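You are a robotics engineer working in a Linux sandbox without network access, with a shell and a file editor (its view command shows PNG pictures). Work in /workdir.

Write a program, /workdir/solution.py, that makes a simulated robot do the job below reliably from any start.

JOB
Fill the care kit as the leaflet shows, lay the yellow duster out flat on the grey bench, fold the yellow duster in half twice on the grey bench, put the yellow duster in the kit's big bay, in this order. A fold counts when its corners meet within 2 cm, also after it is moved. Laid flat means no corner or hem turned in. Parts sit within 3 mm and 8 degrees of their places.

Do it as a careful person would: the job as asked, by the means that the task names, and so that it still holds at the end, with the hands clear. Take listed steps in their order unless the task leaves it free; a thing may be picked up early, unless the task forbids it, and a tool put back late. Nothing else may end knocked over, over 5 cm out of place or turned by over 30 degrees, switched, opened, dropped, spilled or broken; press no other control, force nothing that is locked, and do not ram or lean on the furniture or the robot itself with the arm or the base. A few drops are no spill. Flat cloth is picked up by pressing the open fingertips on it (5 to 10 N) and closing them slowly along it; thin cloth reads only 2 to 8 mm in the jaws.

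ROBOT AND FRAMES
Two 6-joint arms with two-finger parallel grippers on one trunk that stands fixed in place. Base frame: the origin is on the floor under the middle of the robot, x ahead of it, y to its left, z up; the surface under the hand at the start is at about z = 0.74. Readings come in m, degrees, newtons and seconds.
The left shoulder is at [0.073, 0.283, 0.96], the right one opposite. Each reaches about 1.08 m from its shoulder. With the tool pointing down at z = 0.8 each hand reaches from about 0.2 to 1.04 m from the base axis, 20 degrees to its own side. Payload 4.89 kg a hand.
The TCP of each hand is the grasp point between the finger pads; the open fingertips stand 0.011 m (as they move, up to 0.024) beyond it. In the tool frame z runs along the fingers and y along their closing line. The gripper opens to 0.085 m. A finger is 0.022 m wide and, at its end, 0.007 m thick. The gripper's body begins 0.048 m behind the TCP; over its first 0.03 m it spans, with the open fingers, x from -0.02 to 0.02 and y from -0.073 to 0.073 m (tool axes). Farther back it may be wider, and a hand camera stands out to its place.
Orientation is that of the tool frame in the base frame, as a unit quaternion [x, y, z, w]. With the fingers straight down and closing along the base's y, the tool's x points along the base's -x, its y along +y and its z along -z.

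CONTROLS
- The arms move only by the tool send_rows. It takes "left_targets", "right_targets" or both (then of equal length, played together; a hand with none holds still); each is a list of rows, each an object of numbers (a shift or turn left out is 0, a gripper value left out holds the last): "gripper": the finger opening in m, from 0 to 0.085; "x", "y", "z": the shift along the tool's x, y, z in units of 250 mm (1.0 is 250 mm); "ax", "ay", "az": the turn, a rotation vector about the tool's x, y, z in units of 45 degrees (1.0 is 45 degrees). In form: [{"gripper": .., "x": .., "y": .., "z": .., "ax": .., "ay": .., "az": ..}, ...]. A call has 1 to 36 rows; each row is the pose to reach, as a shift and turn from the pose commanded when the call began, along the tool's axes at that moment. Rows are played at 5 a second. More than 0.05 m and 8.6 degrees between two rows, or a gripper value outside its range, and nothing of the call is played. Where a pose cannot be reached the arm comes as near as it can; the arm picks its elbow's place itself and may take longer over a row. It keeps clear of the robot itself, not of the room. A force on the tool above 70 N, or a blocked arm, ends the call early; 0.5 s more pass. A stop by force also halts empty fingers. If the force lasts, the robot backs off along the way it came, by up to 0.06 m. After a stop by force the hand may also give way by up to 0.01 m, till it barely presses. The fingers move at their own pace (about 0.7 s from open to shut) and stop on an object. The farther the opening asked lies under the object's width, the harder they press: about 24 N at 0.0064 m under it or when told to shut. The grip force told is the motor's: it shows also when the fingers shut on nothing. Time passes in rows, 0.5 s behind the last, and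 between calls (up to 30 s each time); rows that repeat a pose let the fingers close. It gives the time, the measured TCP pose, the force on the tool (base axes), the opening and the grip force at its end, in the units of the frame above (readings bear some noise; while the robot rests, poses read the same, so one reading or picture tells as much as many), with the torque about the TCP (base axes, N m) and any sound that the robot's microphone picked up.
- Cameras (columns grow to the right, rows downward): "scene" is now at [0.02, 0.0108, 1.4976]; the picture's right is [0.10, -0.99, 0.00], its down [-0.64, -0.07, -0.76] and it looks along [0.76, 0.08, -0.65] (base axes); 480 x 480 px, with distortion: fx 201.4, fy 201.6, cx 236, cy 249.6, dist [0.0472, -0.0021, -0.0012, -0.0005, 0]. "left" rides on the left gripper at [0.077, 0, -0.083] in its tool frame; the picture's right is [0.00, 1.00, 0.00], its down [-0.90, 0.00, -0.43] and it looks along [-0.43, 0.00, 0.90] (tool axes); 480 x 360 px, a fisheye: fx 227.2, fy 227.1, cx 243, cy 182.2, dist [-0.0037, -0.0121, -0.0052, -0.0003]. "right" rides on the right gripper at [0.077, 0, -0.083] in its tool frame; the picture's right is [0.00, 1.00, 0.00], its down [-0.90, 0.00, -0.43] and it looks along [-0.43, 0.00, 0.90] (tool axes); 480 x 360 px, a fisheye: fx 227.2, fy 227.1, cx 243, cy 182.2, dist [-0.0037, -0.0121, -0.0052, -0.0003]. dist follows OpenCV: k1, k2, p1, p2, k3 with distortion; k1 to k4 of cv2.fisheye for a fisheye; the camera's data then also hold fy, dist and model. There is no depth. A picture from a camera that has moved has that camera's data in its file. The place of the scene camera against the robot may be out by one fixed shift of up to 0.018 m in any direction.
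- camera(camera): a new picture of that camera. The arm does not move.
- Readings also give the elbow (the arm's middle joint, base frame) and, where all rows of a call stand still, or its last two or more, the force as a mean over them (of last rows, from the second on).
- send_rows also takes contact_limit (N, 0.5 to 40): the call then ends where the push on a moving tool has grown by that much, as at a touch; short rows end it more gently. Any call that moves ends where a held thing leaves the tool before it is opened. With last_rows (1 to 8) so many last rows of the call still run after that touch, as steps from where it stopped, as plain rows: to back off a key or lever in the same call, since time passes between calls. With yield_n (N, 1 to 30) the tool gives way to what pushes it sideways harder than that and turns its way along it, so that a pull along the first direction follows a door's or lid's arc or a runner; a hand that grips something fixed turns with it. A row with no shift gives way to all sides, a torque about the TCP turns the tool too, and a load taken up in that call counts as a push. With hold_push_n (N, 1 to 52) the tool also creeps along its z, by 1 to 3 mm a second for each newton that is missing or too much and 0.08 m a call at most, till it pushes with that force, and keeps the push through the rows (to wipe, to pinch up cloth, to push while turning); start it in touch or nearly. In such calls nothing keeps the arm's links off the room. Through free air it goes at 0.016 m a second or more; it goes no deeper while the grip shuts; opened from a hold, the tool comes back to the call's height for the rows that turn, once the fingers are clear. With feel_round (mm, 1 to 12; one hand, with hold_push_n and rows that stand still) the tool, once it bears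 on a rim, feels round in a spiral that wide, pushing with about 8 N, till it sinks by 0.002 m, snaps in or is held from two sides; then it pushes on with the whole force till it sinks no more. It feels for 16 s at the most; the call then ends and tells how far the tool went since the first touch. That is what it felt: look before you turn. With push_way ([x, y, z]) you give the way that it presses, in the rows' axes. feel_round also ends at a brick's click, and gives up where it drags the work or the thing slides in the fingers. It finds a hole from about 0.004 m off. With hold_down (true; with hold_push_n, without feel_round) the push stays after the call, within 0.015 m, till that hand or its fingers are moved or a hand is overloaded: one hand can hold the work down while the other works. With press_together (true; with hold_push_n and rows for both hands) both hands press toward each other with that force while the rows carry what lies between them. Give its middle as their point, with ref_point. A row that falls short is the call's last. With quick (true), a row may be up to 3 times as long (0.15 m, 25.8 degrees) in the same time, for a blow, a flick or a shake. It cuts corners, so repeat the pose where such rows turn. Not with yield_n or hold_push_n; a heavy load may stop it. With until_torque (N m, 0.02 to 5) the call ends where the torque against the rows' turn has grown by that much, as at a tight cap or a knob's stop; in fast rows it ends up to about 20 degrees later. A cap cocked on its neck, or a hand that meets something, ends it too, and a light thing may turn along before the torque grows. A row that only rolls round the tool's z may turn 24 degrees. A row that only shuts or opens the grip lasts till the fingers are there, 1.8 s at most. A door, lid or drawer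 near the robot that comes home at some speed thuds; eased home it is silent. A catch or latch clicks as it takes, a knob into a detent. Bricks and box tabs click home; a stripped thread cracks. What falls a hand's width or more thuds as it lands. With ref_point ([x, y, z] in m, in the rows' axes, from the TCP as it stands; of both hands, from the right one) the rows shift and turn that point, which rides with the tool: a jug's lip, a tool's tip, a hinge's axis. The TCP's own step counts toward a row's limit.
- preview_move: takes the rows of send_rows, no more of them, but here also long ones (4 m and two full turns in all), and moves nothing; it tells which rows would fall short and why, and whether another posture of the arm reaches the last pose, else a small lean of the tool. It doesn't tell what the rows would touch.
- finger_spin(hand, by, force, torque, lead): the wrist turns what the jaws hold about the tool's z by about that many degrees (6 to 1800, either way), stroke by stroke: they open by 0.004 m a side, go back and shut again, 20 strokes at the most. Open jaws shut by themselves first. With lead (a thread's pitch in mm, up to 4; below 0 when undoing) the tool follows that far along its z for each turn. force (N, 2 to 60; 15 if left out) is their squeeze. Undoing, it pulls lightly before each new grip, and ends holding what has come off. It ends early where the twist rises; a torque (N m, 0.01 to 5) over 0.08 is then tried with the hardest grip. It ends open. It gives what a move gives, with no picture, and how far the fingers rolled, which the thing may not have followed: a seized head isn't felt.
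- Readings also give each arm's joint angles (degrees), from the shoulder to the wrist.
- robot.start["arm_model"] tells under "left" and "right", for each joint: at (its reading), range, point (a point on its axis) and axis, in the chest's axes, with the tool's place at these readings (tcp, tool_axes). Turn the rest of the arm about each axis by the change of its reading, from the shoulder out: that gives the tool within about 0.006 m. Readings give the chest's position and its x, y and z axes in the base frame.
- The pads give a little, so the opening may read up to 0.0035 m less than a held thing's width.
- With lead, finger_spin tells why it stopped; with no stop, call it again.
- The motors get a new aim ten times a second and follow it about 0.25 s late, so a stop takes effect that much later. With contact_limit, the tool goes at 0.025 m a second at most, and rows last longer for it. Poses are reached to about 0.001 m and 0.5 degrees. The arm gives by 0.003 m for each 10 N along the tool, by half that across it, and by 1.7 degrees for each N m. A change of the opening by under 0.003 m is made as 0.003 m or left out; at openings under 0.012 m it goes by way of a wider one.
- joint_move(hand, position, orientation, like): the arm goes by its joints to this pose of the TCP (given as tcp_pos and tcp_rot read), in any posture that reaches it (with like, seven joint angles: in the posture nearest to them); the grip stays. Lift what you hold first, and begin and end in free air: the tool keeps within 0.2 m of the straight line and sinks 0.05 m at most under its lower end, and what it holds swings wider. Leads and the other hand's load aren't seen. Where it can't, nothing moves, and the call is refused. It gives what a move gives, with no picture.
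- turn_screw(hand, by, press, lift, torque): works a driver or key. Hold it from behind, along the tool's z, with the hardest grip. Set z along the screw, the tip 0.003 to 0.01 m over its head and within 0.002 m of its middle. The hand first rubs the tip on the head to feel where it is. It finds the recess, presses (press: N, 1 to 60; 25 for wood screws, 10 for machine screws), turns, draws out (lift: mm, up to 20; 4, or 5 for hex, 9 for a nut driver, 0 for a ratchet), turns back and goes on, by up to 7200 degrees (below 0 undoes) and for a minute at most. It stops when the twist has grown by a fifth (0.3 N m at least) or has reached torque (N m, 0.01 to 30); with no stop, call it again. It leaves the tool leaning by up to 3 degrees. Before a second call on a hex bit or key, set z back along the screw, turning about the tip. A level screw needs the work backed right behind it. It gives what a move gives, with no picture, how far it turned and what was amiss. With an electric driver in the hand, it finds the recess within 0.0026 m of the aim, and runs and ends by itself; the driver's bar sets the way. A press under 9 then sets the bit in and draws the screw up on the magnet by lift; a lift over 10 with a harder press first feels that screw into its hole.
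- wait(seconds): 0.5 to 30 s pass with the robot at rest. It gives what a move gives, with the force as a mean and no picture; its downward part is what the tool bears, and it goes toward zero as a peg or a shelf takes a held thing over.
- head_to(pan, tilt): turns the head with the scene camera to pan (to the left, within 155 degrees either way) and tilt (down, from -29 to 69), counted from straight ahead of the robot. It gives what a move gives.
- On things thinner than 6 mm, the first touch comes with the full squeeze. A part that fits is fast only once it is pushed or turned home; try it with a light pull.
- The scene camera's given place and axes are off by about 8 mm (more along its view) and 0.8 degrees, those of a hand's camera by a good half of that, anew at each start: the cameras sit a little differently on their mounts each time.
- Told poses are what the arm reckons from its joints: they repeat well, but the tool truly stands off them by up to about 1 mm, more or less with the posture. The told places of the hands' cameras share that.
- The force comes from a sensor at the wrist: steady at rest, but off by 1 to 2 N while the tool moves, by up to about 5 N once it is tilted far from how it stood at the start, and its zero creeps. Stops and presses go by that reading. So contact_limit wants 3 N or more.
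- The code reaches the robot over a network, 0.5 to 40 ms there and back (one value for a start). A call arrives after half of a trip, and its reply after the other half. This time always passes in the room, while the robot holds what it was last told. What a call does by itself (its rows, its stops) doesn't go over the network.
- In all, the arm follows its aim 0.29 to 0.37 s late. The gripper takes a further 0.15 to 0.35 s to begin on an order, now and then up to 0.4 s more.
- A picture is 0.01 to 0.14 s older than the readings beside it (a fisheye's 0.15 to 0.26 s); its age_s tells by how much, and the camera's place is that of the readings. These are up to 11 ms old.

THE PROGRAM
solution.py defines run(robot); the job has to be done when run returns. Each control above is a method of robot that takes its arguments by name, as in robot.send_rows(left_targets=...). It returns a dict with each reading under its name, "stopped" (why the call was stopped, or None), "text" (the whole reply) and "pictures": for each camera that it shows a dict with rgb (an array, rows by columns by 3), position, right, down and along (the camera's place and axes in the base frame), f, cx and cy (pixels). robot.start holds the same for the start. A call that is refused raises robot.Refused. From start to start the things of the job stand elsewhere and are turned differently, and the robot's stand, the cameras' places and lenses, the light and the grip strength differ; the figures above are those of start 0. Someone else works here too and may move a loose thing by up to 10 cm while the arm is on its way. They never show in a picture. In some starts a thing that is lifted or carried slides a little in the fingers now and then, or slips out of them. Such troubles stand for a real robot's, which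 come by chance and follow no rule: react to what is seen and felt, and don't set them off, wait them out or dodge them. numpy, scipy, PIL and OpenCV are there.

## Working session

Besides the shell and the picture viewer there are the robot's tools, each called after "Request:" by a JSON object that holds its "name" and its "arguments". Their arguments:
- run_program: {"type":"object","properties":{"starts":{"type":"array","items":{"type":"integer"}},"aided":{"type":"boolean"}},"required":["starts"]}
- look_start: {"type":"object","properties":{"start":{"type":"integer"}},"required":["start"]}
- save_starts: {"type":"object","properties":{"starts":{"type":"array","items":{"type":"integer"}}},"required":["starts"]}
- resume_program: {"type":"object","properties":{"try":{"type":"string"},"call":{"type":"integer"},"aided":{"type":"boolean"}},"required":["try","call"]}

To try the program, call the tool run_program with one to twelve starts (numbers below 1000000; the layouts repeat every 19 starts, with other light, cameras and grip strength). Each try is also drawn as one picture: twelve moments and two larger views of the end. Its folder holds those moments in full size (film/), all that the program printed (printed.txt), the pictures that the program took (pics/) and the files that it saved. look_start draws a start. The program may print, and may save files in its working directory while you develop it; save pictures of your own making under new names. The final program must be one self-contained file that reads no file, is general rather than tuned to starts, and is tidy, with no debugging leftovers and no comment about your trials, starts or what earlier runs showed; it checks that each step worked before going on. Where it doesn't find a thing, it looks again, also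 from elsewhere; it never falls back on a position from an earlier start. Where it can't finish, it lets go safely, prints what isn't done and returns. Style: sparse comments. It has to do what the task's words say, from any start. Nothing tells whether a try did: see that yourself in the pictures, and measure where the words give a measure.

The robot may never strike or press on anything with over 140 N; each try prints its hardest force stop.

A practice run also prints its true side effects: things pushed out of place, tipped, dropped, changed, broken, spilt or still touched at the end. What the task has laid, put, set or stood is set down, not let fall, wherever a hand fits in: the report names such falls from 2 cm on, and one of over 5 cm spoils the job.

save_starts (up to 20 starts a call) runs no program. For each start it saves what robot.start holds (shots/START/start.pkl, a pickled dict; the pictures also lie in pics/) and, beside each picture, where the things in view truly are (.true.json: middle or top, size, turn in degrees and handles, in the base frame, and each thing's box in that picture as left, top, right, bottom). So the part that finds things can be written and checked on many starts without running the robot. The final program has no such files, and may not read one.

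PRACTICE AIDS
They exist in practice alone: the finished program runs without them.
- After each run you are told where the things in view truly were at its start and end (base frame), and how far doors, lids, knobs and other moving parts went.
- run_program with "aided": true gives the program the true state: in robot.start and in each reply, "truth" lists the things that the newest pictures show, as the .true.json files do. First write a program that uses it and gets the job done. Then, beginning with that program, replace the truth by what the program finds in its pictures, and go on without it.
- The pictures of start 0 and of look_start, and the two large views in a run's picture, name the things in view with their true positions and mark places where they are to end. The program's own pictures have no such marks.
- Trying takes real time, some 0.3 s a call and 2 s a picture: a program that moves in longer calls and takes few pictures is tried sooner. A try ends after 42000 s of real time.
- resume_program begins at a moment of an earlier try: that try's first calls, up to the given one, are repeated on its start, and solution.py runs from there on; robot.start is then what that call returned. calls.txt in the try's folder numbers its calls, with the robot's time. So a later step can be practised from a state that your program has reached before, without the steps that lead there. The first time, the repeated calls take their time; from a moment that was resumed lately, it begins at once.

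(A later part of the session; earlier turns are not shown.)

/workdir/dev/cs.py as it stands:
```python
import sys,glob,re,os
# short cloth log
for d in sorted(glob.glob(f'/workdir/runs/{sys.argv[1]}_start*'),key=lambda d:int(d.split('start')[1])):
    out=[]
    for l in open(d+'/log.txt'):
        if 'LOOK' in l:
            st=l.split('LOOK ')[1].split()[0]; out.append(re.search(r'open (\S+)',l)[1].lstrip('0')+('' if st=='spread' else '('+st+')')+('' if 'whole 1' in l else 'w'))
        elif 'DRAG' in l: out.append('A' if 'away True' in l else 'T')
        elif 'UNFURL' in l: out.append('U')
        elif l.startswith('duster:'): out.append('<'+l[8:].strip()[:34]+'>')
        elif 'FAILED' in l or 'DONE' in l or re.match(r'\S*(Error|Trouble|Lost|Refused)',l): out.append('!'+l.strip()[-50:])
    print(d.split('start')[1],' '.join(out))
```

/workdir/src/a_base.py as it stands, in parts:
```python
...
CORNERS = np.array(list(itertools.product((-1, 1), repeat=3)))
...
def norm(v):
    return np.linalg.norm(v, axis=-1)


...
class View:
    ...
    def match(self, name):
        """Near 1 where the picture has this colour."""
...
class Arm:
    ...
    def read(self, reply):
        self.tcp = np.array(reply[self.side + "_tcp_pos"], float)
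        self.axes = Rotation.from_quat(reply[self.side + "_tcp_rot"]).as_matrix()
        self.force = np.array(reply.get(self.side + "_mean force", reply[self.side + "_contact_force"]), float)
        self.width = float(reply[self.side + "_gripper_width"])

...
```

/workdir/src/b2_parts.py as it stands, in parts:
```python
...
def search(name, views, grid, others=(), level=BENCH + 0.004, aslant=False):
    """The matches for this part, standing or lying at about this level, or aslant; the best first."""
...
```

Request:
{"name": "run_program", "arguments": {"starts": [2,3,5,6,7,12,15,16,17,19,25,36], "aided": true}}

```text
start 2: the program ran to its end; ended at 826 s after 308 calls; force stops 0; side effects: none; picture: runs/053_start2/film.png
truly, at the start (base frame, m): green wax tin middle [0.511, -0.24, 0.766], turned 22.0 degrees; red wax tin middle [0.444, -0.337, 0.764], turned 176.0 degrees; oil bottle middle [0.732, -0.236, 0.79], turned -5.0 degrees; cream filler stick middle [0.514, -0.383, 0.783], turned -76.0 degrees; orange filler stick middle [0.52, -0.326, 0.783], turned -76.0 degrees; brown filler stick middle [0.586, -0.238, 0.783], turned -76.0 degrees; black filler stick middle [0.591, -0.3, 0.783], turned -76.0 degrees; round wax brush middle [0.699, -0.319, 0.788], turned 16.0 degrees; yellow duster middle [0.604, -0.014, 0.762], its own corners [[0.658, 0.052, 0.741], [0.701, -0.037, 0.741], [0.585, 0.015, 0.797], [0.57, 0.09, 0.741]], 20% lying open; grey bench top [0.745, 0.01, 0.74], turned -90.0 degrees; kit's big bay top [0.544, 0.335, 0.746], turned -90.0 degrees; polish parts board middle [0.601, -0.298, 0.744], turned -76.0 degrees; care kit tray middle [0.605, 0.335, 0.751], turned -90.0 degrees; care kit leaflet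 middle [0.915, 0.045, 0.873], turned -95.0 degrees
truly, at the end (base frame, m): green wax tin middle [0.511, -0.24, 0.766], turned 22.0 degrees; red wax tin middle [0.444, -0.337, 0.763], turned 176.0 degrees; oil bottle middle [0.794, -0.221, 0.757], turned -76.0 degrees; cream filler stick middle [0.514, -0.383, 0.783], turned -76.0 degrees; orange filler stick middle [0.52, -0.326, 0.783], turned -76.0 degrees; brown filler stick middle [0.627, -0.25, 0.756], turned -106.0 degrees; black filler stick middle [0.591, -0.3, 0.783], turned -76.0 degrees; round wax brush middle [0.699, -0.319, 0.788], turned 16.0 degrees; yellow duster middle [0.538, 0.337, 0.75], its own corners [[0.467, 0.267, 0.761], [0.476, 0.275, 0.758], [0.461, 0.26, 0.747], [0.462, 0.267, 0.747]], 27% lying open; grey bench top [0.745, 0.01, 0.74], turned -90.0 degrees; kit's big bay top [0.544, 0.335, 0.746], turned -90.0 degrees; care kit tray middle [0.605, 0.335, 0.751], turned -90.0 degrees

start 3: the program ran to its end; ended at 380 s after 152 calls; force stops 0; side effects: none; picture: runs/053_start3/film.png
truly, at the start (base frame, m): green wax tin middle [0.834, -0.33, 0.766], turned -40.0 degrees; red wax tin middle [0.572, -0.193, 0.766], turned -76.0 degrees; oil bottle middle [0.775, -0.183, 0.79], turned -177.0 degrees; cream filler stick middle [0.596, -0.336, 0.783], turned -87.0 degrees; orange filler stick middle [0.613, -0.281, 0.783], turned -87.0 degrees; brown filler stick middle [0.695, -0.207, 0.783], turned -87.0 degrees; black filler stick middle [0.688, -0.269, 0.783], turned -87.0 degrees; round wax brush middle [0.564, -0.253, 0.788], turned -86.0 degrees; yellow duster middle [0.713, 0.032, 0.763], its own corners [[0.772, 0.046, 0.741],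 [0.784, -0.042, 0.744], [0.682, 0.081, 0.781], [0.681, 0.134, 0.744]], 19% lying open; grey bench top [0.845, 0.06, 0.74], turned -90.0 degrees; kit's big bay top [0.644, 0.385, 0.746], turned -90.0 degrees; care kit tray middle [0.705, 0.385, 0.751], turned -90.0 degrees; polish parts board middle [0.698, -0.268, 0.744], turned -87.0 degrees
truly, at the end (base frame, m): green wax tin middle [0.834, -0.33, 0.766], turned -40.0 degrees; red wax tin middle [0.572, -0.193, 0.766], turned -76.0 degrees; oil bottle middle [0.775, -0.183, 0.79], turned -177.0 degrees; cream filler stick middle [0.596, -0.336, 0.783], turned -87.0 degrees; orange filler stick middle [0.613, -0.281, 0.783], turned -87.0 degrees; brown filler stick middle [0.695, -0.207, 0.783], turned -87.0 degrees; black filler stick middle [0.688, -0.269, 0.783], turned -87.0 degrees; round wax brush middle [0.564, -0.253, 0.788], turned -86.0 degrees; yellow duster middle [0.644, 0.388, 0.752], its own corners [[0.699, 0.44, 0.76], [0.565, 0.308, 0.747], [0.562, 0.306, 0.749], [0.565, 0.309, 0.752]], 27% lying open; grey bench top [0.845, 0.06, 0.74], turned -90.0 degrees; kit's big bay top [0.644, 0.385, 0.746], turned -90.0 degrees; care kit tray middle [0.705, 0.385, 0.751], turned -90.0 degrees

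start 5: the program ran to its end; ended at 345 s after 137 calls; force stops 0; side effects: none; picture: runs/053_start5/film.png
truly, at the start (base frame, m): green wax tin middle [0.552, -0.305, 0.766], turned -106.0 degrees; red wax tin middle [0.419, -0.189, 0.766], turned 151.0 degrees; oil bottle middle [0.587, -0.181, 0.79], turned 21.0 degrees; cream filler stick middle [0.447, -0.321, 0.783], turned -81.0 degrees; orange filler stick middle [0.459, -0.265, 0.783], turned -81.0 degrees; brown filler stick middle [0.532, -0.183, 0.783], turned -81.0 degrees; black filler stick middle [0.531, -0.245, 0.783], turned -81.0 degrees; round wax brush middle [0.71, -0.241, 0.78], turned -5.0 degrees; yellow duster middle [0.524, 0.035, 0.764], its own corners [[0.578, 0.054, 0.741], [0.593, -0.029, 0.741], [0.506, 0.065, 0.807], [0.545, 0.136, 0.741]], 20% lying open; grey bench top [0.695, 0.06, 0.74], turned -90.0 degrees; kit's big bay top [0.494, 0.385, 0.746], turned -90.0 degrees; polish parts board middle [0.541, -0.244, 0.744], turned -81.0 degrees; care kit tray middle [0.555, 0.385, 0.751], turned -90.0 degrees; care kit leaflet middle [0.842, 0.028, 0.873], turned -84.0 degrees
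truly, at the end (base frame, m): green wax tin middle [0.552, -0.305, 0.766], turned -106.0 degrees; red wax tin middle [0.419, -0.189, 0.766], turned 151.0 degrees; oil bottle middle [0.587, -0.181, 0.79], turned 21.0 degrees; cream filler stick middle [0.447, -0.321, 0.783], turned -81.0 degrees; orange filler stick middle [0.459, -0.265, 0.783], turned -81.0 degrees; brown filler stick middle [0.532, -0.183, 0.783], turned -81.0 degrees; black filler stick middle [0.531, -0.245, 0.783], turned -81.0 degrees; round wax brush middle [0.71, -0.241, 0.78], turned -5.0 degrees; yellow duster middle [0.488, 0.382, 0.75], its own corners [[0.415, 0.311, 0.753], [0.412, 0.31, 0.747], [0.41, 0.306, 0.749], [0.41, 0.312, 0.75]], 27% lying open; grey bench top [0.695, 0.06, 0.74], turned -90.0 degrees; kit's big bay top [0.494, 0.385, 0.746], turned -90.0 degrees; care kit tray middle [0.555, 0.385, 0.751], turned -90.0 degrees

start 6: the program ran to its end; ended at 568 s after 222 calls; force stops 0; side effects: none; picture: runs/053_start6/film.png
truly, at the start (base frame, m): green wax tin middle [0.892, -0.367, 0.763], turned -48.0 degrees; red wax tin middle [0.668, -0.29, 0.766], turned -83.0 degrees; oil bottle middle [0.802, -0.334, 0.79], turned -70.0 degrees; cream filler stick middle [0.617, -0.42, 0.783], turned -97.0 degrees; orange filler stick middle [0.643, -0.369, 0.783], turned -97.0 degrees; brown filler stick middle [0.736, -0.309, 0.783], turned -97.0 degrees; black filler stick middle [0.719, -0.37, 0.783], turned -97.0 degrees; round wax brush middle [0.81, -0.434, 0.788], turned -83.0 degrees; yellow duster middle [0.729, -0.072, 0.761], its own corners [[0.77, -0.007, 0.741], [0.832, -0.082, 0.743], [0.684, -0.051, 0.79], [0.663,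 0.025, 0.741]], 21% lying open; grey bench top [0.895, -0.04, 0.74], turned -90.0 degrees; kit's big bay top [0.694, 0.285, 0.746], turned -90.0 degrees; polish parts board middle [0.729, -0.371, 0.744], turned -97.0 degrees; care kit tray middle [0.755, 0.285, 0.751], turned -90.0 degrees
truly, at the end (base frame, m): green wax tin middle [0.892, -0.367, 0.763], turned -48.0 degrees; red wax tin middle [0.668, -0.29, 0.766], turned -83.0 degrees; oil bottle middle [0.803, -0.341, 0.79], turned -69.0 degrees; cream filler stick middle [0.617, -0.42, 0.783], turned -97.0 degrees; orange filler stick middle [0.643, -0.369, 0.783], turned -97.0 degrees; brown filler stick middle [0.772, -0.316, 0.756], turned -88.0 degrees; black filler stick middle [0.719, -0.37, 0.783], turned -97.0 degrees; round wax brush middle [0.81, -0.434, 0.788], turned -83.0 degrees; yellow duster middle [0.689, 0.282, 0.75], its own corners [[0.624, 0.359, 0.752], [0.612, 0.346, 0.747], [0.611, 0.36, 0.747], [0.611, 0.359, 0.753]], 27% lying open; grey bench top [0.895, -0.04, 0.74], turned -90.0 degrees; kit's big bay top [0.694, 0.285, 0.746], turned -90.0 degrees; care kit tray middle [0.755, 0.285, 0.751], turned -90.0 degrees

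start 7: the program ran to its end; ended at 391 s after 154 calls; force stops 0; side effects: none; picture: runs/053_start7/film.png
truly, at the start (base frame, m): green wax tin middle [0.569, -0.404, 0.766], turned 20.0 degrees; red wax tin middle [0.388, -0.284, 0.766], turned -99.0 degrees; oil bottle middle [0.499, -0.431, 0.79], turned 47.0 degrees; cream filler stick middle [0.414, -0.422, 0.783], turned -88.0 degrees; orange filler stick middle [0.432, -0.368, 0.783], turned -88.0 degrees; brown filler stick middle [0.515, -0.295, 0.783], turned -88.0 degrees; black filler stick middle [0.507, -0.357, 0.783], turned -88.0 degrees; round wax brush middle [0.703, -0.298, 0.78], turned 75.0 degrees; yellow duster middle [0.47, -0.079, 0.758], its own corners [[0.526, -0.046, 0.741], [0.581, -0.102, 0.741], [0.399, -0.061, 0.741], [0.449, 0.02, 0.741]], 23% lying open; grey bench top [0.695, -0.04, 0.74], turned -90.0 degrees; kit's big bay top [0.494, 0.285, 0.746], turned -90.0 degrees; polish parts board middle [0.517, -0.357, 0.744], turned -88.0 degrees; care kit tray middle [0.555, 0.285, 0.751], turned -90.0 degrees; care kit leaflet middle [0.85, 0.002, 0.873], turned -88.0 degrees
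truly, at the end (base frame, m): green wax tin middle [0.569, -0.404, 0.766], turned 20.0 degrees; red wax tin middle [0.388, -0.284, 0.766], turned -99.0 degrees; oil bottle middle [0.499, -0.431, 0.79], turned 47.0 degrees; cream filler stick middle [0.414, -0.422, 0.783], turned -88.0 degrees; orange filler stick middle [0.432, -0.368, 0.783], turned -88.0 degrees; brown filler stick middle [0.515, -0.295, 0.783], turned -88.0 degrees; black filler stick middle [0.507, -0.357, 0.783], turned -88.0 degrees; round wax brush middle [0.703, -0.298, 0.78], turned 75.0 degrees; yellow duster middle [0.487, 0.287, 0.75], its own corners [[0.411, 0.362, 0.749], [0.408, 0.361, 0.749], [0.411, 0.357, 0.752], [0.412, 0.358, 0.747]], 26% lying open; grey bench top [0.695, -0.04, 0.74], turned -90.0 degrees; kit's big bay top [0.494, 0.285, 0.746], turned -90.0 degrees; care kit tray middle [0.555, 0.285, 0.751], turned -90.0 degrees; polish parts board middle [0.517, -0.357, 0.744], turned -88.0 degrees

start 12: the program ran to its end; ended at 339 s after 137 calls; force stops 0; side effects: none; picture: runs/053_start12/film.png
truly, at the start (base frame, m): green wax tin middle [0.908, -0.16, 0.766], turned 33.0 degrees; red wax tin middle [0.697, -0.173, 0.766], turned 14.0 degrees; oil bottle middle [0.554, -0.174, 0.757], turned -93.0 degrees; cream filler stick middle [0.66, -0.286, 0.783], turned -92.0 degrees; orange filler stick middle [0.682, -0.233, 0.783], turned -92.0 degrees; brown filler stick middle [0.77, -0.166, 0.783], turned -92.0 degrees; black filler stick middle [0.758, -0.228, 0.783], turned -92.0 degrees; round wax brush middle [0.82, -0.233, 0.788], turned -114.0 degrees; yellow duster middle [0.669, 0.15, 0.76], its own corners [[0.712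, 0.197, 0.741], [0.767, 0.139, 0.741], [0.623, 0.169, 0.782], [0.61, 0.225, 0.741]], 20% lying open; grey bench top [0.895, 0.11, 0.74], turned -90.0 degrees; kit's big bay top [0.694, 0.435, 0.746], turned -90.0 degrees; polish parts board middle [0.768, -0.228, 0.744], turned -92.0 degrees; care kit tray middle [0.755, 0.435, 0.751], turned -90.0 degrees
truly, at the end (base frame, m): green wax tin middle [0.908, -0.16, 0.766], turned 33.0 degrees; red wax tin middle [0.697, -0.173, 0.766], turned 14.0 degrees; oil bottle middle [0.554, -0.174, 0.757], turned -93.0 degrees; cream filler stick middle [0.66, -0.286, 0.783], turned -92.0 degrees; orange filler stick middle [0.682, -0.233, 0.783], turned -92.0 degrees; brown filler stick middle [0.77, -0.166, 0.783], turned -92.0 degrees; black filler stick middle [0.758, -0.228, 0.783], turned -92.0 degrees; round wax brush middle [0.82, -0.233, 0.788], turned -114.0 degrees; yellow duster middle [0.69, 0.434, 0.75], its own corners [[0.616, 0.364, 0.759], [0.626, 0.356, 0.747], [0.624, 0.352, 0.749], [0.614, 0.36, 0.749]], 26% lying open; grey bench top [0.895, 0.11, 0.74], turned -90.0 degrees; kit's big bay top [0.694, 0.435, 0.746], turned -90.0 degrees; care kit tray middle [0.755, 0.435, 0.751], turned -90.0 degrees

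start 15: the program ran to its end; ended at 373 s after 152 calls; force stops 0; side effects: none; picture: runs/053_start15/film.png
truly, at the start (base frame, m): green wax tin middle [0.665, -0.286, 0.766], turned 21.0 degrees; red wax tin middle [0.477, -0.132, 0.766], turned -179.0 degrees; oil bottle middle [0.82, -0.216, 0.757], turned 90.0 degrees; cream filler stick middle [0.5, -0.277, 0.783], turned -90.0 degrees; orange filler stick middle [0.52, -0.223, 0.783], turned -90.0 degrees; brown filler stick middle [0.605, -0.153, 0.783], turned -90.0 degrees; black filler stick middle [0.595, -0.215, 0.783], turned -90.0 degrees; round wax brush middle [0.745, -0.151, 0.788], turned -141.0 degrees; yellow duster middle [0.579, 0.161, 0.761], its own corners [[0.636, 0.185, 0.741], [0.66, 0.102, 0.741], [0.574, 0.181, 0.803], [0.603, 0.251, 0.741]], 20% lying open; grey bench top [0.745, 0.11, 0.74], turned -90.0 degrees; kit's big bay top [0.544, 0.435, 0.746], turned -90.0 degrees; polish parts board middle [0.605, -0.215, 0.744], turned -90.0 degrees; care kit tray middle [0.605, 0.435, 0.751], turned -90.0 degrees; care kit leaflet middle [0.932, 0.093, 0.873], turned -82.0 degrees
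truly, at the end (base frame, m): green wax tin middle [0.665, -0.286, 0.766], turned 21.0 degrees; red wax tin middle [0.477, -0.132, 0.766], turned -179.0 degrees; oil bottle middle [0.82, -0.216, 0.757], turned 90.0 degrees; cream filler stick middle [0.5, -0.277, 0.783], turned -90.0 degrees; orange filler stick middle [0.52, -0.223, 0.783], turned -90.0 degrees; brown filler stick middle [0.605, -0.153, 0.783], turned -90.0 degrees; black filler stick middle [0.595, -0.215, 0.783], turned -90.0 degrees; round wax brush middle [0.745, -0.151, 0.788], turned -141.0 degrees; yellow duster middle [0.536, 0.434, 0.75], its own corners [[0.46, 0.366, 0.755], [0.465, 0.362, 0.751], [0.464, 0.358, 0.753], [0.451, 0.366, 0.751]], 26% lying open; grey bench top [0.745, 0.11, 0.74], turned -90.0 degrees; kit's big bay top [0.544, 0.435, 0.746], turned -90.0 degrees; care kit tray middle [0.605, 0.435, 0.751], turned -90.0 degrees

start 16: the program ran to its end; ended at 420 s after 167 calls; force stops 0; side effects: none; picture: runs/053_start16/film.png
truly, at the start (base frame, m): green wax tin middle [0.596, -0.483, 0.766], turned -116.0 degrees; red wax tin middle [0.458, -0.332, 0.766], turned 123.0 degrees; oil bottle middle [0.714, -0.4, 0.79], turned 72.0 degrees; cream filler stick middle [0.484, -0.467, 0.783], turned -94.0 degrees; orange filler stick middle [0.508, -0.415, 0.783], turned -94.0 degrees; brown filler stick middle [0.598, -0.351, 0.783], turned -94.0 degrees; black filler stick middle [0.583, -0.412, 0.783], turned -94.0 degrees; round wax brush middle [0.789, -0.343, 0.753], turned -94.0 degrees; yellow duster middle [0.611, -0.104, 0.762], its own corners [[0.687, -0.066, 0.741], [0.695, -0.168, 0.749], [0.573, -0.056, 0.77],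 [0.602, -0.027, 0.741]], 19% lying open; grey bench top [0.745, -0.09, 0.74], turned -90.0 degrees; kit's big bay top [0.544, 0.235, 0.746], turned -90.0 degrees; polish parts board middle [0.593, -0.413, 0.744], turned -94.0 degrees; care kit tray middle [0.605, 0.235, 0.751], turned -90.0 degrees; care kit leaflet middle [0.926, -0.045, 0.873], turned -87.0 degrees
truly, at the end (base frame, m): green wax tin middle [0.596, -0.483, 0.766], turned -116.0 degrees; red wax tin middle [0.458, -0.332, 0.766], turned 123.0 degrees; oil bottle middle [0.714, -0.4, 0.79], turned 72.0 degrees; cream filler stick middle [0.484, -0.467, 0.783], turned -94.0 degrees; orange filler stick middle [0.508, -0.415, 0.783], turned -94.0 degrees; brown filler stick middle [0.598, -0.351, 0.783], turned -94.0 degrees; black filler stick middle [0.583, -0.412, 0.783], turned -94.0 degrees; round wax brush middle [0.789, -0.343, 0.753], turned -94.0 degrees; yellow duster middle [0.54, 0.241, 0.75], its own corners [[0.46, 0.313, 0.75], [0.463, 0.312, 0.748], [0.462, 0.308, 0.747], [0.468, 0.313, 0.752]], 26% lying open; grey bench top [0.745, -0.09, 0.74], turned -90.0 degrees; kit's big bay top [0.544, 0.235, 0.746], turned -90.0 degrees; care kit tray middle [0.605, 0.235, 0.751], turned -90.0 degrees; polish parts board middle [0.593, -0.413, 0.744], turned -94.0 degrees

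start 17: the program ran to its end; ended at 164 s after 84 calls; force stops 0; side effects: none; picture: runs/053_start17/film.png
truly, at the start (base frame, m): green wax tin middle [0.797, -0.485, 0.766], turned 16.0 degrees; red wax tin middle [0.58, -0.349, 0.766], turned -93.0 degrees; oil bottle middle [0.785, -0.404, 0.79], turned 163.0 degrees; cream filler stick middle [0.57, -0.473, 0.783], turned -93.0 degrees; orange filler stick middle [0.592, -0.42, 0.783], turned -93.0 degrees; brown filler stick middle [0.68, -0.354, 0.783], turned -93.0 degrees; black filler stick middle [0.668, -0.416, 0.783], turned -93.0 degrees; round wax brush middle [0.76, -0.347, 0.788], turned 74.0 degrees; yellow duster middle [0.687, -0.069, 0.76], its own corners [[0.755, -0.033, 0.754], [0.763, -0.142, 0.741], [0.654, -0.023, 0.784], [0.698, 0.043, 0.741]], 21% lying open; grey bench top [0.845, -0.09, 0.74], turned -90.0 degrees; kit's big bay top [0.644, 0.235, 0.746], turned -90.0 degrees; polish parts board middle [0.678, -0.416, 0.744], turned -93.0 degrees; care kit tray middle [0.705, 0.235, 0.751], turned -90.0 degrees
truly, at the end (base frame, m): green wax tin middle [0.797, -0.485, 0.766], turned 16.0 degrees; red wax tin middle [0.58, -0.349, 0.766], turned -93.0 degrees; oil bottle middle [0.785, -0.404, 0.79], turned 163.0 degrees; cream filler stick middle [0.57, -0.473, 0.783], turned -93.0 degrees; orange filler stick middle [0.592, -0.42, 0.783], turned -93.0 degrees; brown filler stick middle [0.68, -0.354, 0.783], turned -93.0 degrees; black filler stick middle [0.668, -0.416, 0.783], turned -93.0 degrees; round wax brush middle [0.76, -0.347, 0.788], turned 74.0 degrees; yellow duster middle [0.687, -0.069, 0.76], its own corners [[0.755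, -0.033, 0.754], [0.763, -0.142, 0.741], [0.654, -0.023, 0.784], [0.698, 0.043, 0.741]], 21% lying open; grey bench top [0.845, -0.09, 0.74], turned -90.0 degrees; kit's big bay top [0.644, 0.235, 0.746], turned -90.0 degrees; polish parts board middle [0.678, -0.416, 0.744], turned -93.0 degrees; care kit leaflet middle [1.0, -0.134, 0.873], turned -82.0 degrees; care kit tray middle [0.705, 0.235, 0.751], turned -90.0 degrees

start 19: the program ran to its end; ended at 398 s after 152 calls; force stops 0; side effects: none; picture: runs/053_start19/film.png
truly, at the start (base frame, m): green wax tin middle [0.777, -0.27, 0.766], turned -60.0 degrees; red wax tin middle [0.543, -0.267, 0.763], turned 161.0 degrees; oil bottle middle [0.93, -0.247, 0.757], turned -87.0 degrees; cream filler stick middle [0.602, -0.271, 0.783], turned -89.0 degrees; orange filler stick middle [0.621, -0.216, 0.783], turned -89.0 degrees; brown filler stick middle [0.704, -0.144, 0.783], turned -89.0 degrees; black filler stick middle [0.696, -0.206, 0.783], turned -89.0 degrees; round wax brush middle [0.75, -0.182, 0.788], turned -178.0 degrees; yellow duster middle [0.71, 0.117, 0.761], its own corners [[0.76, 0.178, 0.741], [0.799, 0.079, 0.741], [0.659, 0.146, 0.762], [0.68, 0.21, 0.741]], 20% lying open; grey bench top [0.845, 0.11, 0.74], turned -90.0 degrees; kit's big bay top [0.644, 0.435, 0.746], turned -90.0 degrees; polish parts board middle [0.706, -0.206, 0.744], turned -89.0 degrees; care kit tray middle [0.705, 0.435, 0.751], turned -90.0 degrees
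truly, at the end (base frame, m): green wax tin middle [0.777, -0.271, 0.766], turned -60.0 degrees; red wax tin middle [0.543, -0.267, 0.763], turned 161.0 degrees; oil bottle middle [0.93, -0.247, 0.757], turned -87.0 degrees; cream filler stick middle [0.602, -0.271, 0.783], turned -89.0 degrees; orange filler stick middle [0.621, -0.216, 0.783], turned -89.0 degrees; brown filler stick middle [0.704, -0.144, 0.783], turned -89.0 degrees; black filler stick middle [0.696, -0.207, 0.783], turned -89.0 degrees; round wax brush middle [0.75, -0.182, 0.788], turned -178.0 degrees; yellow duster middle [0.638, 0.435, 0.75], its own corners [[0.564, 0.368, 0.755], [0.567, 0.36, 0.747], [0.569, 0.355, 0.75], [0.563, 0.363, 0.749]], 26% lying open; grey bench top [0.845, 0.11, 0.74], turned -90.0 degrees; kit's big bay top [0.644, 0.435, 0.746], turned -90.0 degrees; care kit tray middle [0.705, 0.435, 0.751], turned -90.0 degrees; care kit leaflet middle [1.043, 0.22, 0.873], turned -82.0 degrees

start 25: the program ran to its end; ended at 506 s after 197 calls; force stops 0; side effects: none; picture: runs/053_start25/film.png
truly, at the start (base frame, m): green wax tin middle [0.892, -0.367, 0.763], turned -48.0 degrees; red wax tin middle [0.668, -0.29, 0.766], turned -83.0 degrees; oil bottle middle [0.802, -0.335, 0.79], turned -70.0 degrees; cream filler stick middle [0.617, -0.42, 0.783], turned -97.0 degrees; orange filler stick middle [0.643, -0.369, 0.783], turned -97.0 degrees; brown filler stick middle [0.736, -0.309, 0.783], turned -97.0 degrees; black filler stick middle [0.719, -0.37, 0.783], turned -97.0 degrees; round wax brush middle [0.81, -0.434, 0.788], turned -83.0 degrees; yellow duster middle [0.729, -0.073, 0.761], its own corners [[0.77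, -0.007, 0.741], [0.832, -0.083, 0.743], [0.684, -0.052, 0.79], [0.663, 0.025, 0.741]], 21% lying open; grey bench top [0.895, -0.04, 0.74], turned -90.0 degrees; kit's big bay top [0.694, 0.285, 0.746], turned -90.0 degrees; polish parts board middle [0.728, -0.371, 0.744], turned -97.0 degrees; care kit tray middle [0.755, 0.285, 0.751], turned -90.0 degrees
truly, at the end (base frame, m): green wax tin middle [0.892, -0.367, 0.763], turned -48.0 degrees; red wax tin middle [0.668, -0.29, 0.766], turned -83.0 degrees; oil bottle middle [0.802, -0.335, 0.79], turned -70.0 degrees; cream filler stick middle [0.617, -0.42, 0.783], turned -97.0 degrees; orange filler stick middle [0.643, -0.369, 0.783], turned -97.0 degrees; brown filler stick middle [0.736, -0.309, 0.783], turned -97.0 degrees; black filler stick middle [0.719, -0.37, 0.783], turned -97.0 degrees; round wax brush middle [0.81, -0.434, 0.788], turned -83.0 degrees; yellow duster middle [0.693, 0.286, 0.751], its own corners [[0.624, 0.361, 0.747], [0.631, 0.362, 0.757], [0.614, 0.362, 0.749], [0.622, 0.364, 0.749]], 27% lying open; grey bench top [0.895, -0.04, 0.74], turned -90.0 degrees; kit's big bay top [0.694, 0.285, 0.746], turned -90.0 degrees; care kit tray middle [0.755, 0.285, 0.751], turned -90.0 degrees

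start 36: the program ran to its end; ended at 381 s after 152 calls; force stops 0; side effects: none; picture: runs/053_start36/film.png
truly, at the start (base frame, m): green wax tin middle [0.798, -0.484, 0.766], turned 16.0 degrees; red wax tin middle [0.581, -0.349, 0.766], turned -93.0 degrees; oil bottle middle [0.785, -0.404, 0.79], turned 163.0 degrees; cream filler stick middle [0.57, -0.473, 0.783], turned -93.0 degrees; orange filler stick middle [0.592, -0.42, 0.783], turned -93.0 degrees; brown filler stick middle [0.68, -0.354, 0.783], turned -93.0 degrees; black filler stick middle [0.668, -0.415, 0.783], turned -93.0 degrees; round wax brush middle [0.76, -0.346, 0.788], turned 74.0 degrees; yellow duster middle [0.687, -0.069, 0.76], its own corners [[0.755, -0.032, 0.754], [0.763, -0.142, 0.741], [0.655, -0.023, 0.784], [0.698, 0.043, 0.741]], 21% lying open; grey bench top [0.845, -0.09, 0.74], turned -90.0 degrees; kit's big bay top [0.644, 0.235, 0.746], turned -90.0 degrees; polish parts board middle [0.678, -0.416, 0.744], turned -93.0 degrees; care kit tray middle [0.705, 0.235, 0.751], turned -90.0 degrees; care kit leaflet middle [1.0, -0.133, 0.873], turned -82.0 degrees
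truly, at the end (base frame, m): green wax tin middle [0.798, -0.484, 0.766], turned 16.0 degrees; red wax tin middle [0.581, -0.349, 0.766], turned -93.0 degrees; oil bottle middle [0.785, -0.404, 0.79], turned 163.0 degrees; cream filler stick middle [0.57, -0.473, 0.783], turned -93.0 degrees; orange filler stick middle [0.592, -0.42, 0.783], turned -93.0 degrees; brown filler stick middle [0.722, -0.363, 0.756], turned -102.0 degrees; black filler stick middle [0.668, -0.415, 0.783], turned -93.0 degrees; round wax brush middle [0.835, -0.378, 0.76], turned -49.0 degrees; yellow duster middle [0.637, 0.234, 0.75], its own corners [[0.566, 0.305, 0.753], [0.564, 0.309, 0.747], [0.564, 0.315, 0.749], [0.559, 0.306, 0.751]], 27% lying open; grey bench top [0.845, -0.09, 0.74], turned -90.0 degrees; kit's big bay top [0.644, 0.235, 0.746], turned -90.0 degrees; care kit tray middle [0.705, 0.235, 0.751], turned -90.0 degrees
```

```bash
cd /workdir; python3 dev/cs.py 053; cat > dev/fs.py <<'E'
import sys,glob,re,numpy as np,itertools
# fold summary: per stage, true largest pair distance and measured sides
for d in sorted(glob.glob(f'/workdir/runs/{sys.argv[1]}_start*'),key=lambda d:int(d.split('start')[1])):
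    L=open(d+'/log.txt').read().split('\n'); print(d.split('start')[1]); prev=None
    for i,l in enumerate(L):
        if 'LOOK' in l:
            st=l.split('LOOK ')[1].split()[0]; sides=eval(re.search(r'sides (\[.*?\])',l)[1]); tr=eval(re.search(r'true (\[.*?\])',l)[1]); fl=eval(re.search(r'flaw (\[.*?\])',l)[1])
            if st=='spread': prev='   flat sides %s flaw %s true %s top %s'%([round(s) for s in sides],fl,[round(t) for t in tr],l.split()[-1]); continue
            if prev: print(prev); prev=None
            if min(sides)<100 and 'whole 0' in l and st=='fold_again': continue
            C,Q=(np.array(eval(x)) for x in re.match(r'\s*CORNERS (.*) quad (.*)',L[i+1]).groups())
            if st=='fold':
                ps=[(a,b) for a,b in itertools.combinations(range(4),2) if np.linalg.norm(C[a]-C[b])<100]
                x=[(C[a]-C[b]).tolist()+[int(C[b][2])] for a,b in ps]; e=sorted(tr)[:2]
            else: x=(C-np.r_[np.round(C[:,:2].mean(0)).astype(int),740]).tolist(); e=max(tr)
            print('   %-10s'%st,e,'sides',[round(s) for s in sides],'flaw',[round(f) for f in fl],x,'' if 'whole 1' in l else 'w')
        elif 'CHECK' in l or 'FAILED' in l: print('     ',l.split('] ')[1][:90])
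E
python3 dev/fs.py 053
```

```text
2 .2 A <the fingers did not get hold of it> .21 A .47 A .72 A .97 T .92 A .88 T .93 A .88 T .98 A .98 A .98 A .98 .5(fold) !s 3051r] FAILED the fingers did not get hold of it .5w A .98 .5(fold) .32(fold_again)w .26(fold_again) .27(turn_round) .27(stow) ![308 826s 3896r] ALL DONE
3 .19 A .38 A .57 T .96 A .99 .52(fold) .31(fold_again)w .27(fold_again) .26(turn_round) .27(stow) ![152 380s 2063r] ALL DONE
5 .2 A .66 T .9 A 1.0 .52(fold) .32(fold_again)w .27(fold_again) .27(turn_round) .27(stow) ![137 345s 1724r] ALL DONE
6 .21 A <the fingers did not get hold of it> .25 A .5 A .89 T .97 T .87 T .89w T .97 T .98 A 1.0 .5(fold) .3(fold_again)w .25(fold_again) .27(turn_round) .27(stow) ![222 568s 2867r] ALL DONE
7 .23w A <stopped in row 18 (left hand): the> .42 T .61 A .95 T 1.0 .52(fold) .3(fold_again)w .26(fold_again) .27(turn_round) .26(stow) ![154 391s 2012r] ALL DONE
12 .2 A .66 T .79 T .98 .51(fold) .31(fold_again)w .27(fold_again) .27(turn_round) .26(stow) ![137 339s 1703r] ALL DONE
15 .2 A .57 T .95w A .98 T .98 .52(fold) .29(fold_again)w .27(fold_again) .27(turn_round) .26(stow) ![152 373s 1958r] ALL DONE
16 .19 A .62w T .86 A .92 T .86 A .98 .53(fold) .29(fold_again)w .25(fold_again) .26(turn_round) .26(stow) ![167 420s 2061r] ALL DONE
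17 !ost: the things on the bench could not be made out
19 .2 A .47 A .46w A .58w T .99 .52(fold) .31(fold_again)w .27(fold_again) .27(turn_round) .26(stow) ![152 398s 2180r] ALL DONE
25 .21 A .56 T .72 A .99 T .97 A 1.0 T .98 A 1.0 .51(fold) .32(fold_again)w .27(fold_again) .27(turn_round) .27(stow) ![197 506s 2504r] ALL DONE
36 .21 A .47 T .96 A .95 A 1.0 .5(fold) .31(fold_again)w .26(fold_again) .27(turn_round) .27(stow) ![152 380s 1977r] ALL DONE
2
   flat sides [314, 317, 319, 320] flaw [3.7, 6.7] true [312, 310, 315, 317, 447, 440] top 0.747
   fold       [9.4, 25.8] sides [155, 317, 156, 325] flaw [5, 7] [[4, -8, -3, 744], [9, -24, -3, 754]] 
      FAILED the fingers did not get hold of it
   flat sides [312, 310, 317, 317] flaw [6.9, 6.0] true [309, 310, 310, 308, 446, 429] top 0.751
   fold       [10.5, 17.4] sides [153, 319, 157, 323] flaw [7, 9] [[-17, 3, -2, 743], [3, 10, 1, 741]] 
   fold_again 22.3 sides [162, 160, 161, 160] flaw [4, 7] [[0, 0, 14], [-8, -9, 10], [4, 8, 2], [4, -1, 1]] 
   turn_round 23.1 sides [162, 161, 158, 160] flaw [4, 6] [[-1, 0, 14], [8, 9, 10], [-4, -9, 2], [-5, 0, 1]] 
   stow       23.9 sides [160, 157, 157, 158] flaw [2, 4] [[1, 0, 21], [10, 8, 18], [-5, -7, 7], [-4, 0, 7]] 
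3
   flat sides [316, 309, 313, 313] flaw [4.2, 6.1] true [306, 315, 305, 315, 439, 439] top 0.75
   fold       [7.3, 12.1] sides [156, 312, 154, 320] flaw [6, 10] [[-5, -11, 0, 741], [-4, -6, -1, 742]] 
   fold_again 16.6 sides [164, 157, 165, 157] flaw [3, 5] [[-9, -5, 6], [1, 1, 1], [3, 6, 3], [4, -1, 4]] 
   turn_round 15.9 sides [165, 157, 160, 158] flaw [5, 8] [[8, 5, 6], [0, -2, 1], [-2, -7, 3], [-4, 2, 5]] 
   stow       192.0 sides [156, 155, 161, 155] flaw [4, 6] [[101, 99, 20], [-33, -33, 7], [-36, -35, 9], [-33, -32, 12]] 
5
   flat sides [313, 319, 321, 317] flaw [3.4, 4.3] true [313, 317, 316, 312, 447, 443] top 0.747
   fold       [4.6, 6.6] sides [158, 320, 159, 319] flaw [3, 5] [[-2, -4, -1, 742], [-2, -6, -2, 743]] 
   fold_again 9.5 sides [166, 161, 168, 158] flaw [4, 7] [[-1, -3, 6], [-1, 0, 1], [0, 6, 3], [2, -2, 4]] 
   turn_round 10.4 sides [170, 159, 164, 161] flaw [4, 7] [[0, 4, 6], [1, 0, 1], [0, -6, 3], [-3, 2, 4]] 
      CHECK FAILS its corners do not meet
   stow       8.1 sides [160, 155, 158, 156] flaw [2, 4] [[3, 1, 13], [0, 0, 7], [-2, -4, 9], [-2, 2, 10]] 
6
   flat sides [308, 318, 325, 319] flaw [6.4, 5.1] true [314, 318, 311, 312, 448, 440] top 0.755
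   fold       [7.7, 8.7] sides [148, 320, 160, 322] flaw [3, 4] [[-7, 5, -1, 747], [-3, 7, -1, 742]] 
   fold_again 17.5 sides [164, 156, 163, 159] flaw [5, 8] [[-8, -1, 9], [4, 9, 1], [0, -6, 1], [5, -3, 6]] 
   turn_round 19.1 sides [161, 160, 163, 157] flaw [5, 7] [[10, 2, 8], [-4, -9, 1], [1, 6, 1], [-5, 3, 6]] 
   stow       18.4 sides [157, 157, 178, 157] flaw [8, 10] [[10, 3, 12], [-2, -10, 7], [-3, 4, 7], [-3, 3, 13]] 
      CHECK FAILS its corners do not meet
7
   flat sides [321, 318, 318, 317] flaw [4.9, 6.6] true [313, 319, 314, 308, 445, 442] top 0.747
   fold       [8.1, 8.5] sides [155, 318, 160, 322] flaw [3, 5] [[-1, -8, 1, 741], [3, -8, 0, 741]] 
   fold_again 9.4 sides [165, 162, 167, 162] flaw [5, 7] [[-3, -4, 2], [3, -2, 3], [1, 4, 5], [-2, 3, 1]] 
   turn_round 8.2 sides [164, 162, 165, 163] flaw [5, 8] [[3, 4, 2], [-3, 3, 3], [0, -3, 5], [2, -3, 1]] 
   stow       5.8 sides [160, 154, 160, 160] flaw [2, 4] [[1, 2, 9], [-2, 1, 9], [1, -3, 12], [2, -2, 7]] 
12
   flat sides [318, 315, 310, 310] flaw [5.5, 6.8] true [313, 313, 311, 310, 448, 434] top 0.748
   fold       [7.3, 9.4] sides [158, 320, 153, 320] flaw [8, 11] [[-7, -6, -2, 743], [-6, -4, -1, 742]] 
   fold_again 25.4 sides [162, 162, 166, 159] flaw [4, 7] [[-4, -8, 22], [-6, 2, 1], [0, 6, 3], [10, -1, 2]] 
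   turn_round 22.9 sides [167, 158, 160, 163] flaw [5, 7] [[1, 8, 21], [6, -2, 1], [1, -6, 3], [-9, 1, 2]] 
   stow       17.5 sides [159, 160, 157, 156] flaw [5, 8] [[-4, 6, 19], [6, -2, 7], [4, -6, 9], [-6, 2, 9]] 
15
   flat sides [321, 317, 316, 315] flaw [4.3, 6.6] true [314, 309, 315, 319, 446, 443] top 0.75
   fold       [8.1, 8.9] sides [160, 316, 156, 319] flaw [4, 4] [[-4, -8, 0, 741], [-1, -7, -4, 754]] 
   fold_again 17.1 sides [166, 160, 165, 158] flaw [5, 7] [[-2, -4, 14], [-4, -2, 6], [-5, 6, 8], [10, -2, 6]] 
   turn_round 17.3 sides [166, 158, 165, 158] flaw [7, 8] [[0, 3, 10], [4, 1, 5], [6, -6, 7], [-10, 0, 4]] 
   stow       15.4 sides [160, 164, 158, 156] flaw [5, 7] [[0, 3, 15], [5, -1, 11], [4, -5, 13], [-9, 3, 11]] 
16
   flat sides [312, 317, 320, 320] flaw [3.0, 4.1] true [314, 318, 314, 314, 447, 444] top 0.747
   fold       [4.1, 8.1] sides [157, 321, 158, 319] flaw [3, 6] [[-3, -2, 2, 741], [-4, -7, 0, 741]] 
   fold_again 8.0 sides [165, 161, 162, 157] flaw [5, 9] [[5, -2, 2], [-3, -2, 2], [-1, 2, 1], [0, 1, 5]] 
   turn_round 8.1 sides [162, 158, 164, 161] flaw [4, 6] [[-5, 1, 2], [3, 2, 2], [1, -2, 1], [0, -1, 5]] 
   stow       9.3 sides [155, 160, 159, 159] flaw [4, 5] [[-3, 1, 10], [0, 0, 8], [-1, -4, 7], [5, 1, 12]] 
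17
19
   flat sides [322, 315, 309, 318] flaw [3.0, 4.9] true [314, 310, 315, 318, 440, 448] top 0.751
   fold       [6.4, 10.5] sides [158, 316, 154, 320] flaw [4, 6] [[1, -10, -3, 744], [0, -5, -4, 745]] 
   fold_again 15.2 sides [162, 160, 163, 160] flaw [4, 7] [[2, -8, 6], [-3, 1, 1], [-3, 6, 3], [4, 1, 2]] 
   turn_round 15.8 sides [164, 162, 161, 160] flaw [6, 8] [[-3, 9, 5], [3, -1, 1], [4, -5, 3], [-5, -1, 1]] 
   stow       14.8 sides [156, 160, 158, 155] flaw [3, 5] [[-2, 6, 15], [1, -2, 7], [3, -7, 10], [-3, 1, 9]] 
25
   flat sides [312, 318, 320, 316] flaw [4.6, 7.5] true [312, 303, 313, 315, 445, 434] top 0.751
   fold       [8.8, 9.5] sides [156, 321, 158, 321] flaw [4, 7] [[5, 8, -1, 742], [3, 8, -2, 749]] 
   fold_again 18.5 sides [164, 163, 164, 159] flaw [7, 10] [[1, 1, 1], [-9, 2, 6], [9, 0, 2], [0, -3, 2]] 
   turn_round 17.5 sides [164, 158, 165, 164] flaw [6, 10] [[0, -1, 1], [9, -1, 6], [-8, -1, 2], [1, 3, 2]] 
   stow       18.8 sides [154, 159, 160, 166] flaw [3, 4] [[1, -1, 7], [8, 0, 17], [-9, 0, 9], [-1, 2, 9]] 
36
   flat sides [316, 318, 319, 318] flaw [4.4, 7.2] true [313, 316, 313, 311, 446, 441] top 0.748
   fold       [6.6, 9.1] sides [152, 320, 159, 320] flaw [4, 7] [[-3, 5, -3, 744], [-1, 9, -1, 742]] 
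   fold_again 15.6 sides [165, 160, 168, 161] flaw [7, 11] [[-2, 5, 7], [-2, 0, 1], [-4, -9, 4], [7, 2, 4]] 
   turn_round 14.2 sides [168, 161, 165, 163] flaw [7, 10] [[3, -5, 6], [1, -2, 1], [3, 8, 3], [-6, -3, 3]] 
   stow       11.0 sides [161, 158, 160, 162] flaw [4, 6] [[3, -4, 13], [1, 0, 7], [1, 6, 9], [-4, -3, 11]] 
```

```bash
cd /workdir; cat runs/053_start17/log.txt | cut -c1-200 | head -12; cat > dev/sn.py <<'E'
import sys,glob,re,numpy as np
for d in sorted(glob.glob(f'/workdir/runs/{sys.argv[1]}_start*'),key=lambda d:int(d.split('start')[1])):
    if sys.argv[2:] and d.split('start')[1] not in sys.argv[2:]: continue
    print(d.split('start')[1]); L=open(d+'/log.txt').read().split('\n')
    for i,l in enumerate(L):
        m=re.search(r'SNAP (\S+) (\[\[.*?\]\]) \(.*?\) (\[.*?\]) (\[\[.*\]\])',l)
        if m:
            C,w,H=(np.array(eval(x)) for x in m.groups()[1:]); k=np.argmin(abs(H[:,1]-C[:,1].mean())); sg=1-2*k
            print('   %-8s'%m[1],'LR'[k],(w*1e4).astype(int).tolist(),((C-H[k])*[1,sg,1]).tolist())
E
python3 dev/sn.py 053
```

```text
survey: the right camera's views do not agree
survey: the right camera's views do not agree
survey: the right camera's views do not agree
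survey: the right camera's views do not agree
Traceback (most recent call last):
  File "/workdir/dev/dbg.py", line 7, in run
    try: f(robot)
         ~^^^^^^^
  File "solution.py", line 1915, in run
    spy=SPY[0]=Spy(robot); rig=Rig(spy); scene=Scene(rig); scene.survey()
                                                           ~~~~~~~~~~~~^^
  File "solution.py", line 1854, in g
2
   scooped  L [28, 32] [[-8, 7, 16], [-1, -2, 5], [289, 12, -16], [290, 4, -16]]
   laid     L [28, 32] [[0, 7, 19], [1, -1, 5], [28, 15, -7], [29, 6, -10]]
   scooped  R [40, 52] [[-9, 1, 24], [-3, -8, 11], [-9, 9, 19], [-9, 0, 16]]
   laid     R [40, 52] [[2, 1, 25], [1, -9, 11], [-1, 9, 21], [-2, 0, 18]]
3
   scooped  L [23, 28] [[-7, -1, 14], [290, -7, -16], [292, -1, -14], [-6, 8, 15]]
   laid     L [23, 28] [[-1, 0, 15], [18, 12, -9], [20, 17, -7], [1, 9, 15]]
   scooped  R [40, 32] [[6, 11, -4], [-8, 6, 16], [-10, 10, 21], [-10, 1, 25]]
   laid     R [40, 32] [[102, -122, 3], [-1, 8, 18], [-1, 13, 22], [0, 3, 27]]
5
   scooped  L [32, 28] [[-9, 4, 18], [289, 14, -17], [289, 20, -15], [-9, 6, 21]]
   laid     L [40, 28] [[-1, 4, 21], [25, 10, -9], [26, 16, -7], [1, 6, 23]]
   scooped  R [40, 44] [[-12, -1, 27], [-10, 4, 17], [-11, 8, 22], [-13, 0, 27]]
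   laid     R [40, 40] [[0, 0, 29], [-2, 4, 20], [-1, 9, 24], [-1, 1, 29]]
6
   scooped  R [27, 23] [[-8, 8, 19], [290, 10, -16], [283, 25, -16], [-7, 14, 19]]
   laid     R [27, 23] [[0, 8, 21], [37, 1, -10], [33, 16, -8], [1, 14, 21]]
   scooped  L [41, 41] [[-6, 7, 17], [-8, -5, 15], [-9, 10, 18], [-12, 7, 26]]
   laid     L [41, 41] [[1, 8, 17], [-1, -4, 17], [-1, 11, 20], [0, 8, 28]]
7
   scooped  R [32, 27] [[286, 13, -17], [-9, 12, 21], [-9, 5, 19], [289, 6, -17]]
   laid     R [32, 32] [[25, 16, -8], [0, 12, 23], [-1, 5, 22], [26, 9, -9]]
   scooped  L [41, 41] [[-8, 10, 15], [-10, 8, 23], [-9, 3, 23], [-7, 6, 11]]
   laid     L [41, 41] [[-1, 11, 17], [0, 9, 25], [1, 4, 24], [-1, 6, 13]]
12
   scooped  L [33, 28] [[-3, 1, 3], [277, 6, -16], [282, 11, -15], [-13, 0, 27]]
   laid     L [28, 28] [[0, 1, 4], [20, 10, -9], [26, 14, -7], [0, 0, 30]]
   scooped  R [40, 40] [[-11, -2, 27], [-4, 8, 7], [-6, 12, 14], [-12, 3, 27]]
   laid     R [40, 40] [[-4, -1, 27], [-2, 10, 5], [-3, 15, 11], [-6, 2, 27]]
15
   scooped  L [23, 23] [[-9, 4, 17], [285, 3, -10], [284, 11, -8], [-13, 6, 28]]
   laid     L [27, 23] [[-1, 4, 21], [28, 6, -5], [26, 14, -4], [0, 6, 31]]
   scooped  R [47, 39] [[-9, 5, 20], [-6, 8, 8], [-6, 14, 10], [-14, 6, 26]]
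   laid     R [47, 43] [[1, 5, 20], [-1, 7, 8], [-1, 13, 10], [-1, 3, 28]]
16
   scooped  R [23, 28] [[-10, 13, 21], [284, 18, -16], [290, 11, -16], [-9, 11, 18]]
   laid     R [23, 28] [[0, 13, 23], [23, 14, -5], [26, 10, -10], [-1, 10, 20]]
   scooped  L [49, 46] [[-11, 13, 24], [-7, 13, 13], [-8, 9, 14], [-9, 11, 22]]
   laid     L [53, 46] [[0, 13, 26], [-1, 13, 15], [-2, 9, 16], [2, 11, 23]]
17
19
   scooped  L [28, 32] [[-8, -2, 17], [289, -7, -16], [289, -1, -12], [-8, 8, 19]]
   laid     L [28, 35] [[-1, -1, 19], [22, 8, -10], [19, 13, -1], [0, 9, 20]]
   scooped  R [41, 41] [[-10, -1, 26], [-7, 7, 13], [-6, 12, 14], [-12, 6, 26]]
   laid     R [41, 43] [[-2, 0, 26], [-3, 9, 13], [-2, 14, 12], [-3, 5, 24]]
25
   scooped  R [32, 23] [[291, 8, -16], [-8, 3, 16], [-9, 10, 21], [285, 15, -15]]
   laid     R [36, 27] [[23, 10, -10], [-1, 2, 19], [0, 10, 23], [21, 13, -5]]
   scooped  L [41, 47] [[-3, 11, 2], [-2, 12, 7], [-8, 12, 17], [-4, 14, 6]]
   laid     L [41, 53] [[-1, 10, 4], [1, 11, 7], [0, 11, 20], [0, 14, 8]]
36
   scooped  R [23, 23] [[-8, 3, 17], [289, 14, -16], [286, 24, -13], [-11, 4, 25]]
   laid     R [28, 28] [[-1, 2, 20], [26, 9, -10], [24, 18, -2], [0, 3, 26]]
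   scooped  L [41, 41] [[-8, 2, 20], [-6, 4, 12], [-7, 13, 13], [-10, 4, 24]]
   laid     L [41, 41] [[1, 2, 21], [-2, 3, 14], [-1, 13, 15], [0, 4, 26]]
```

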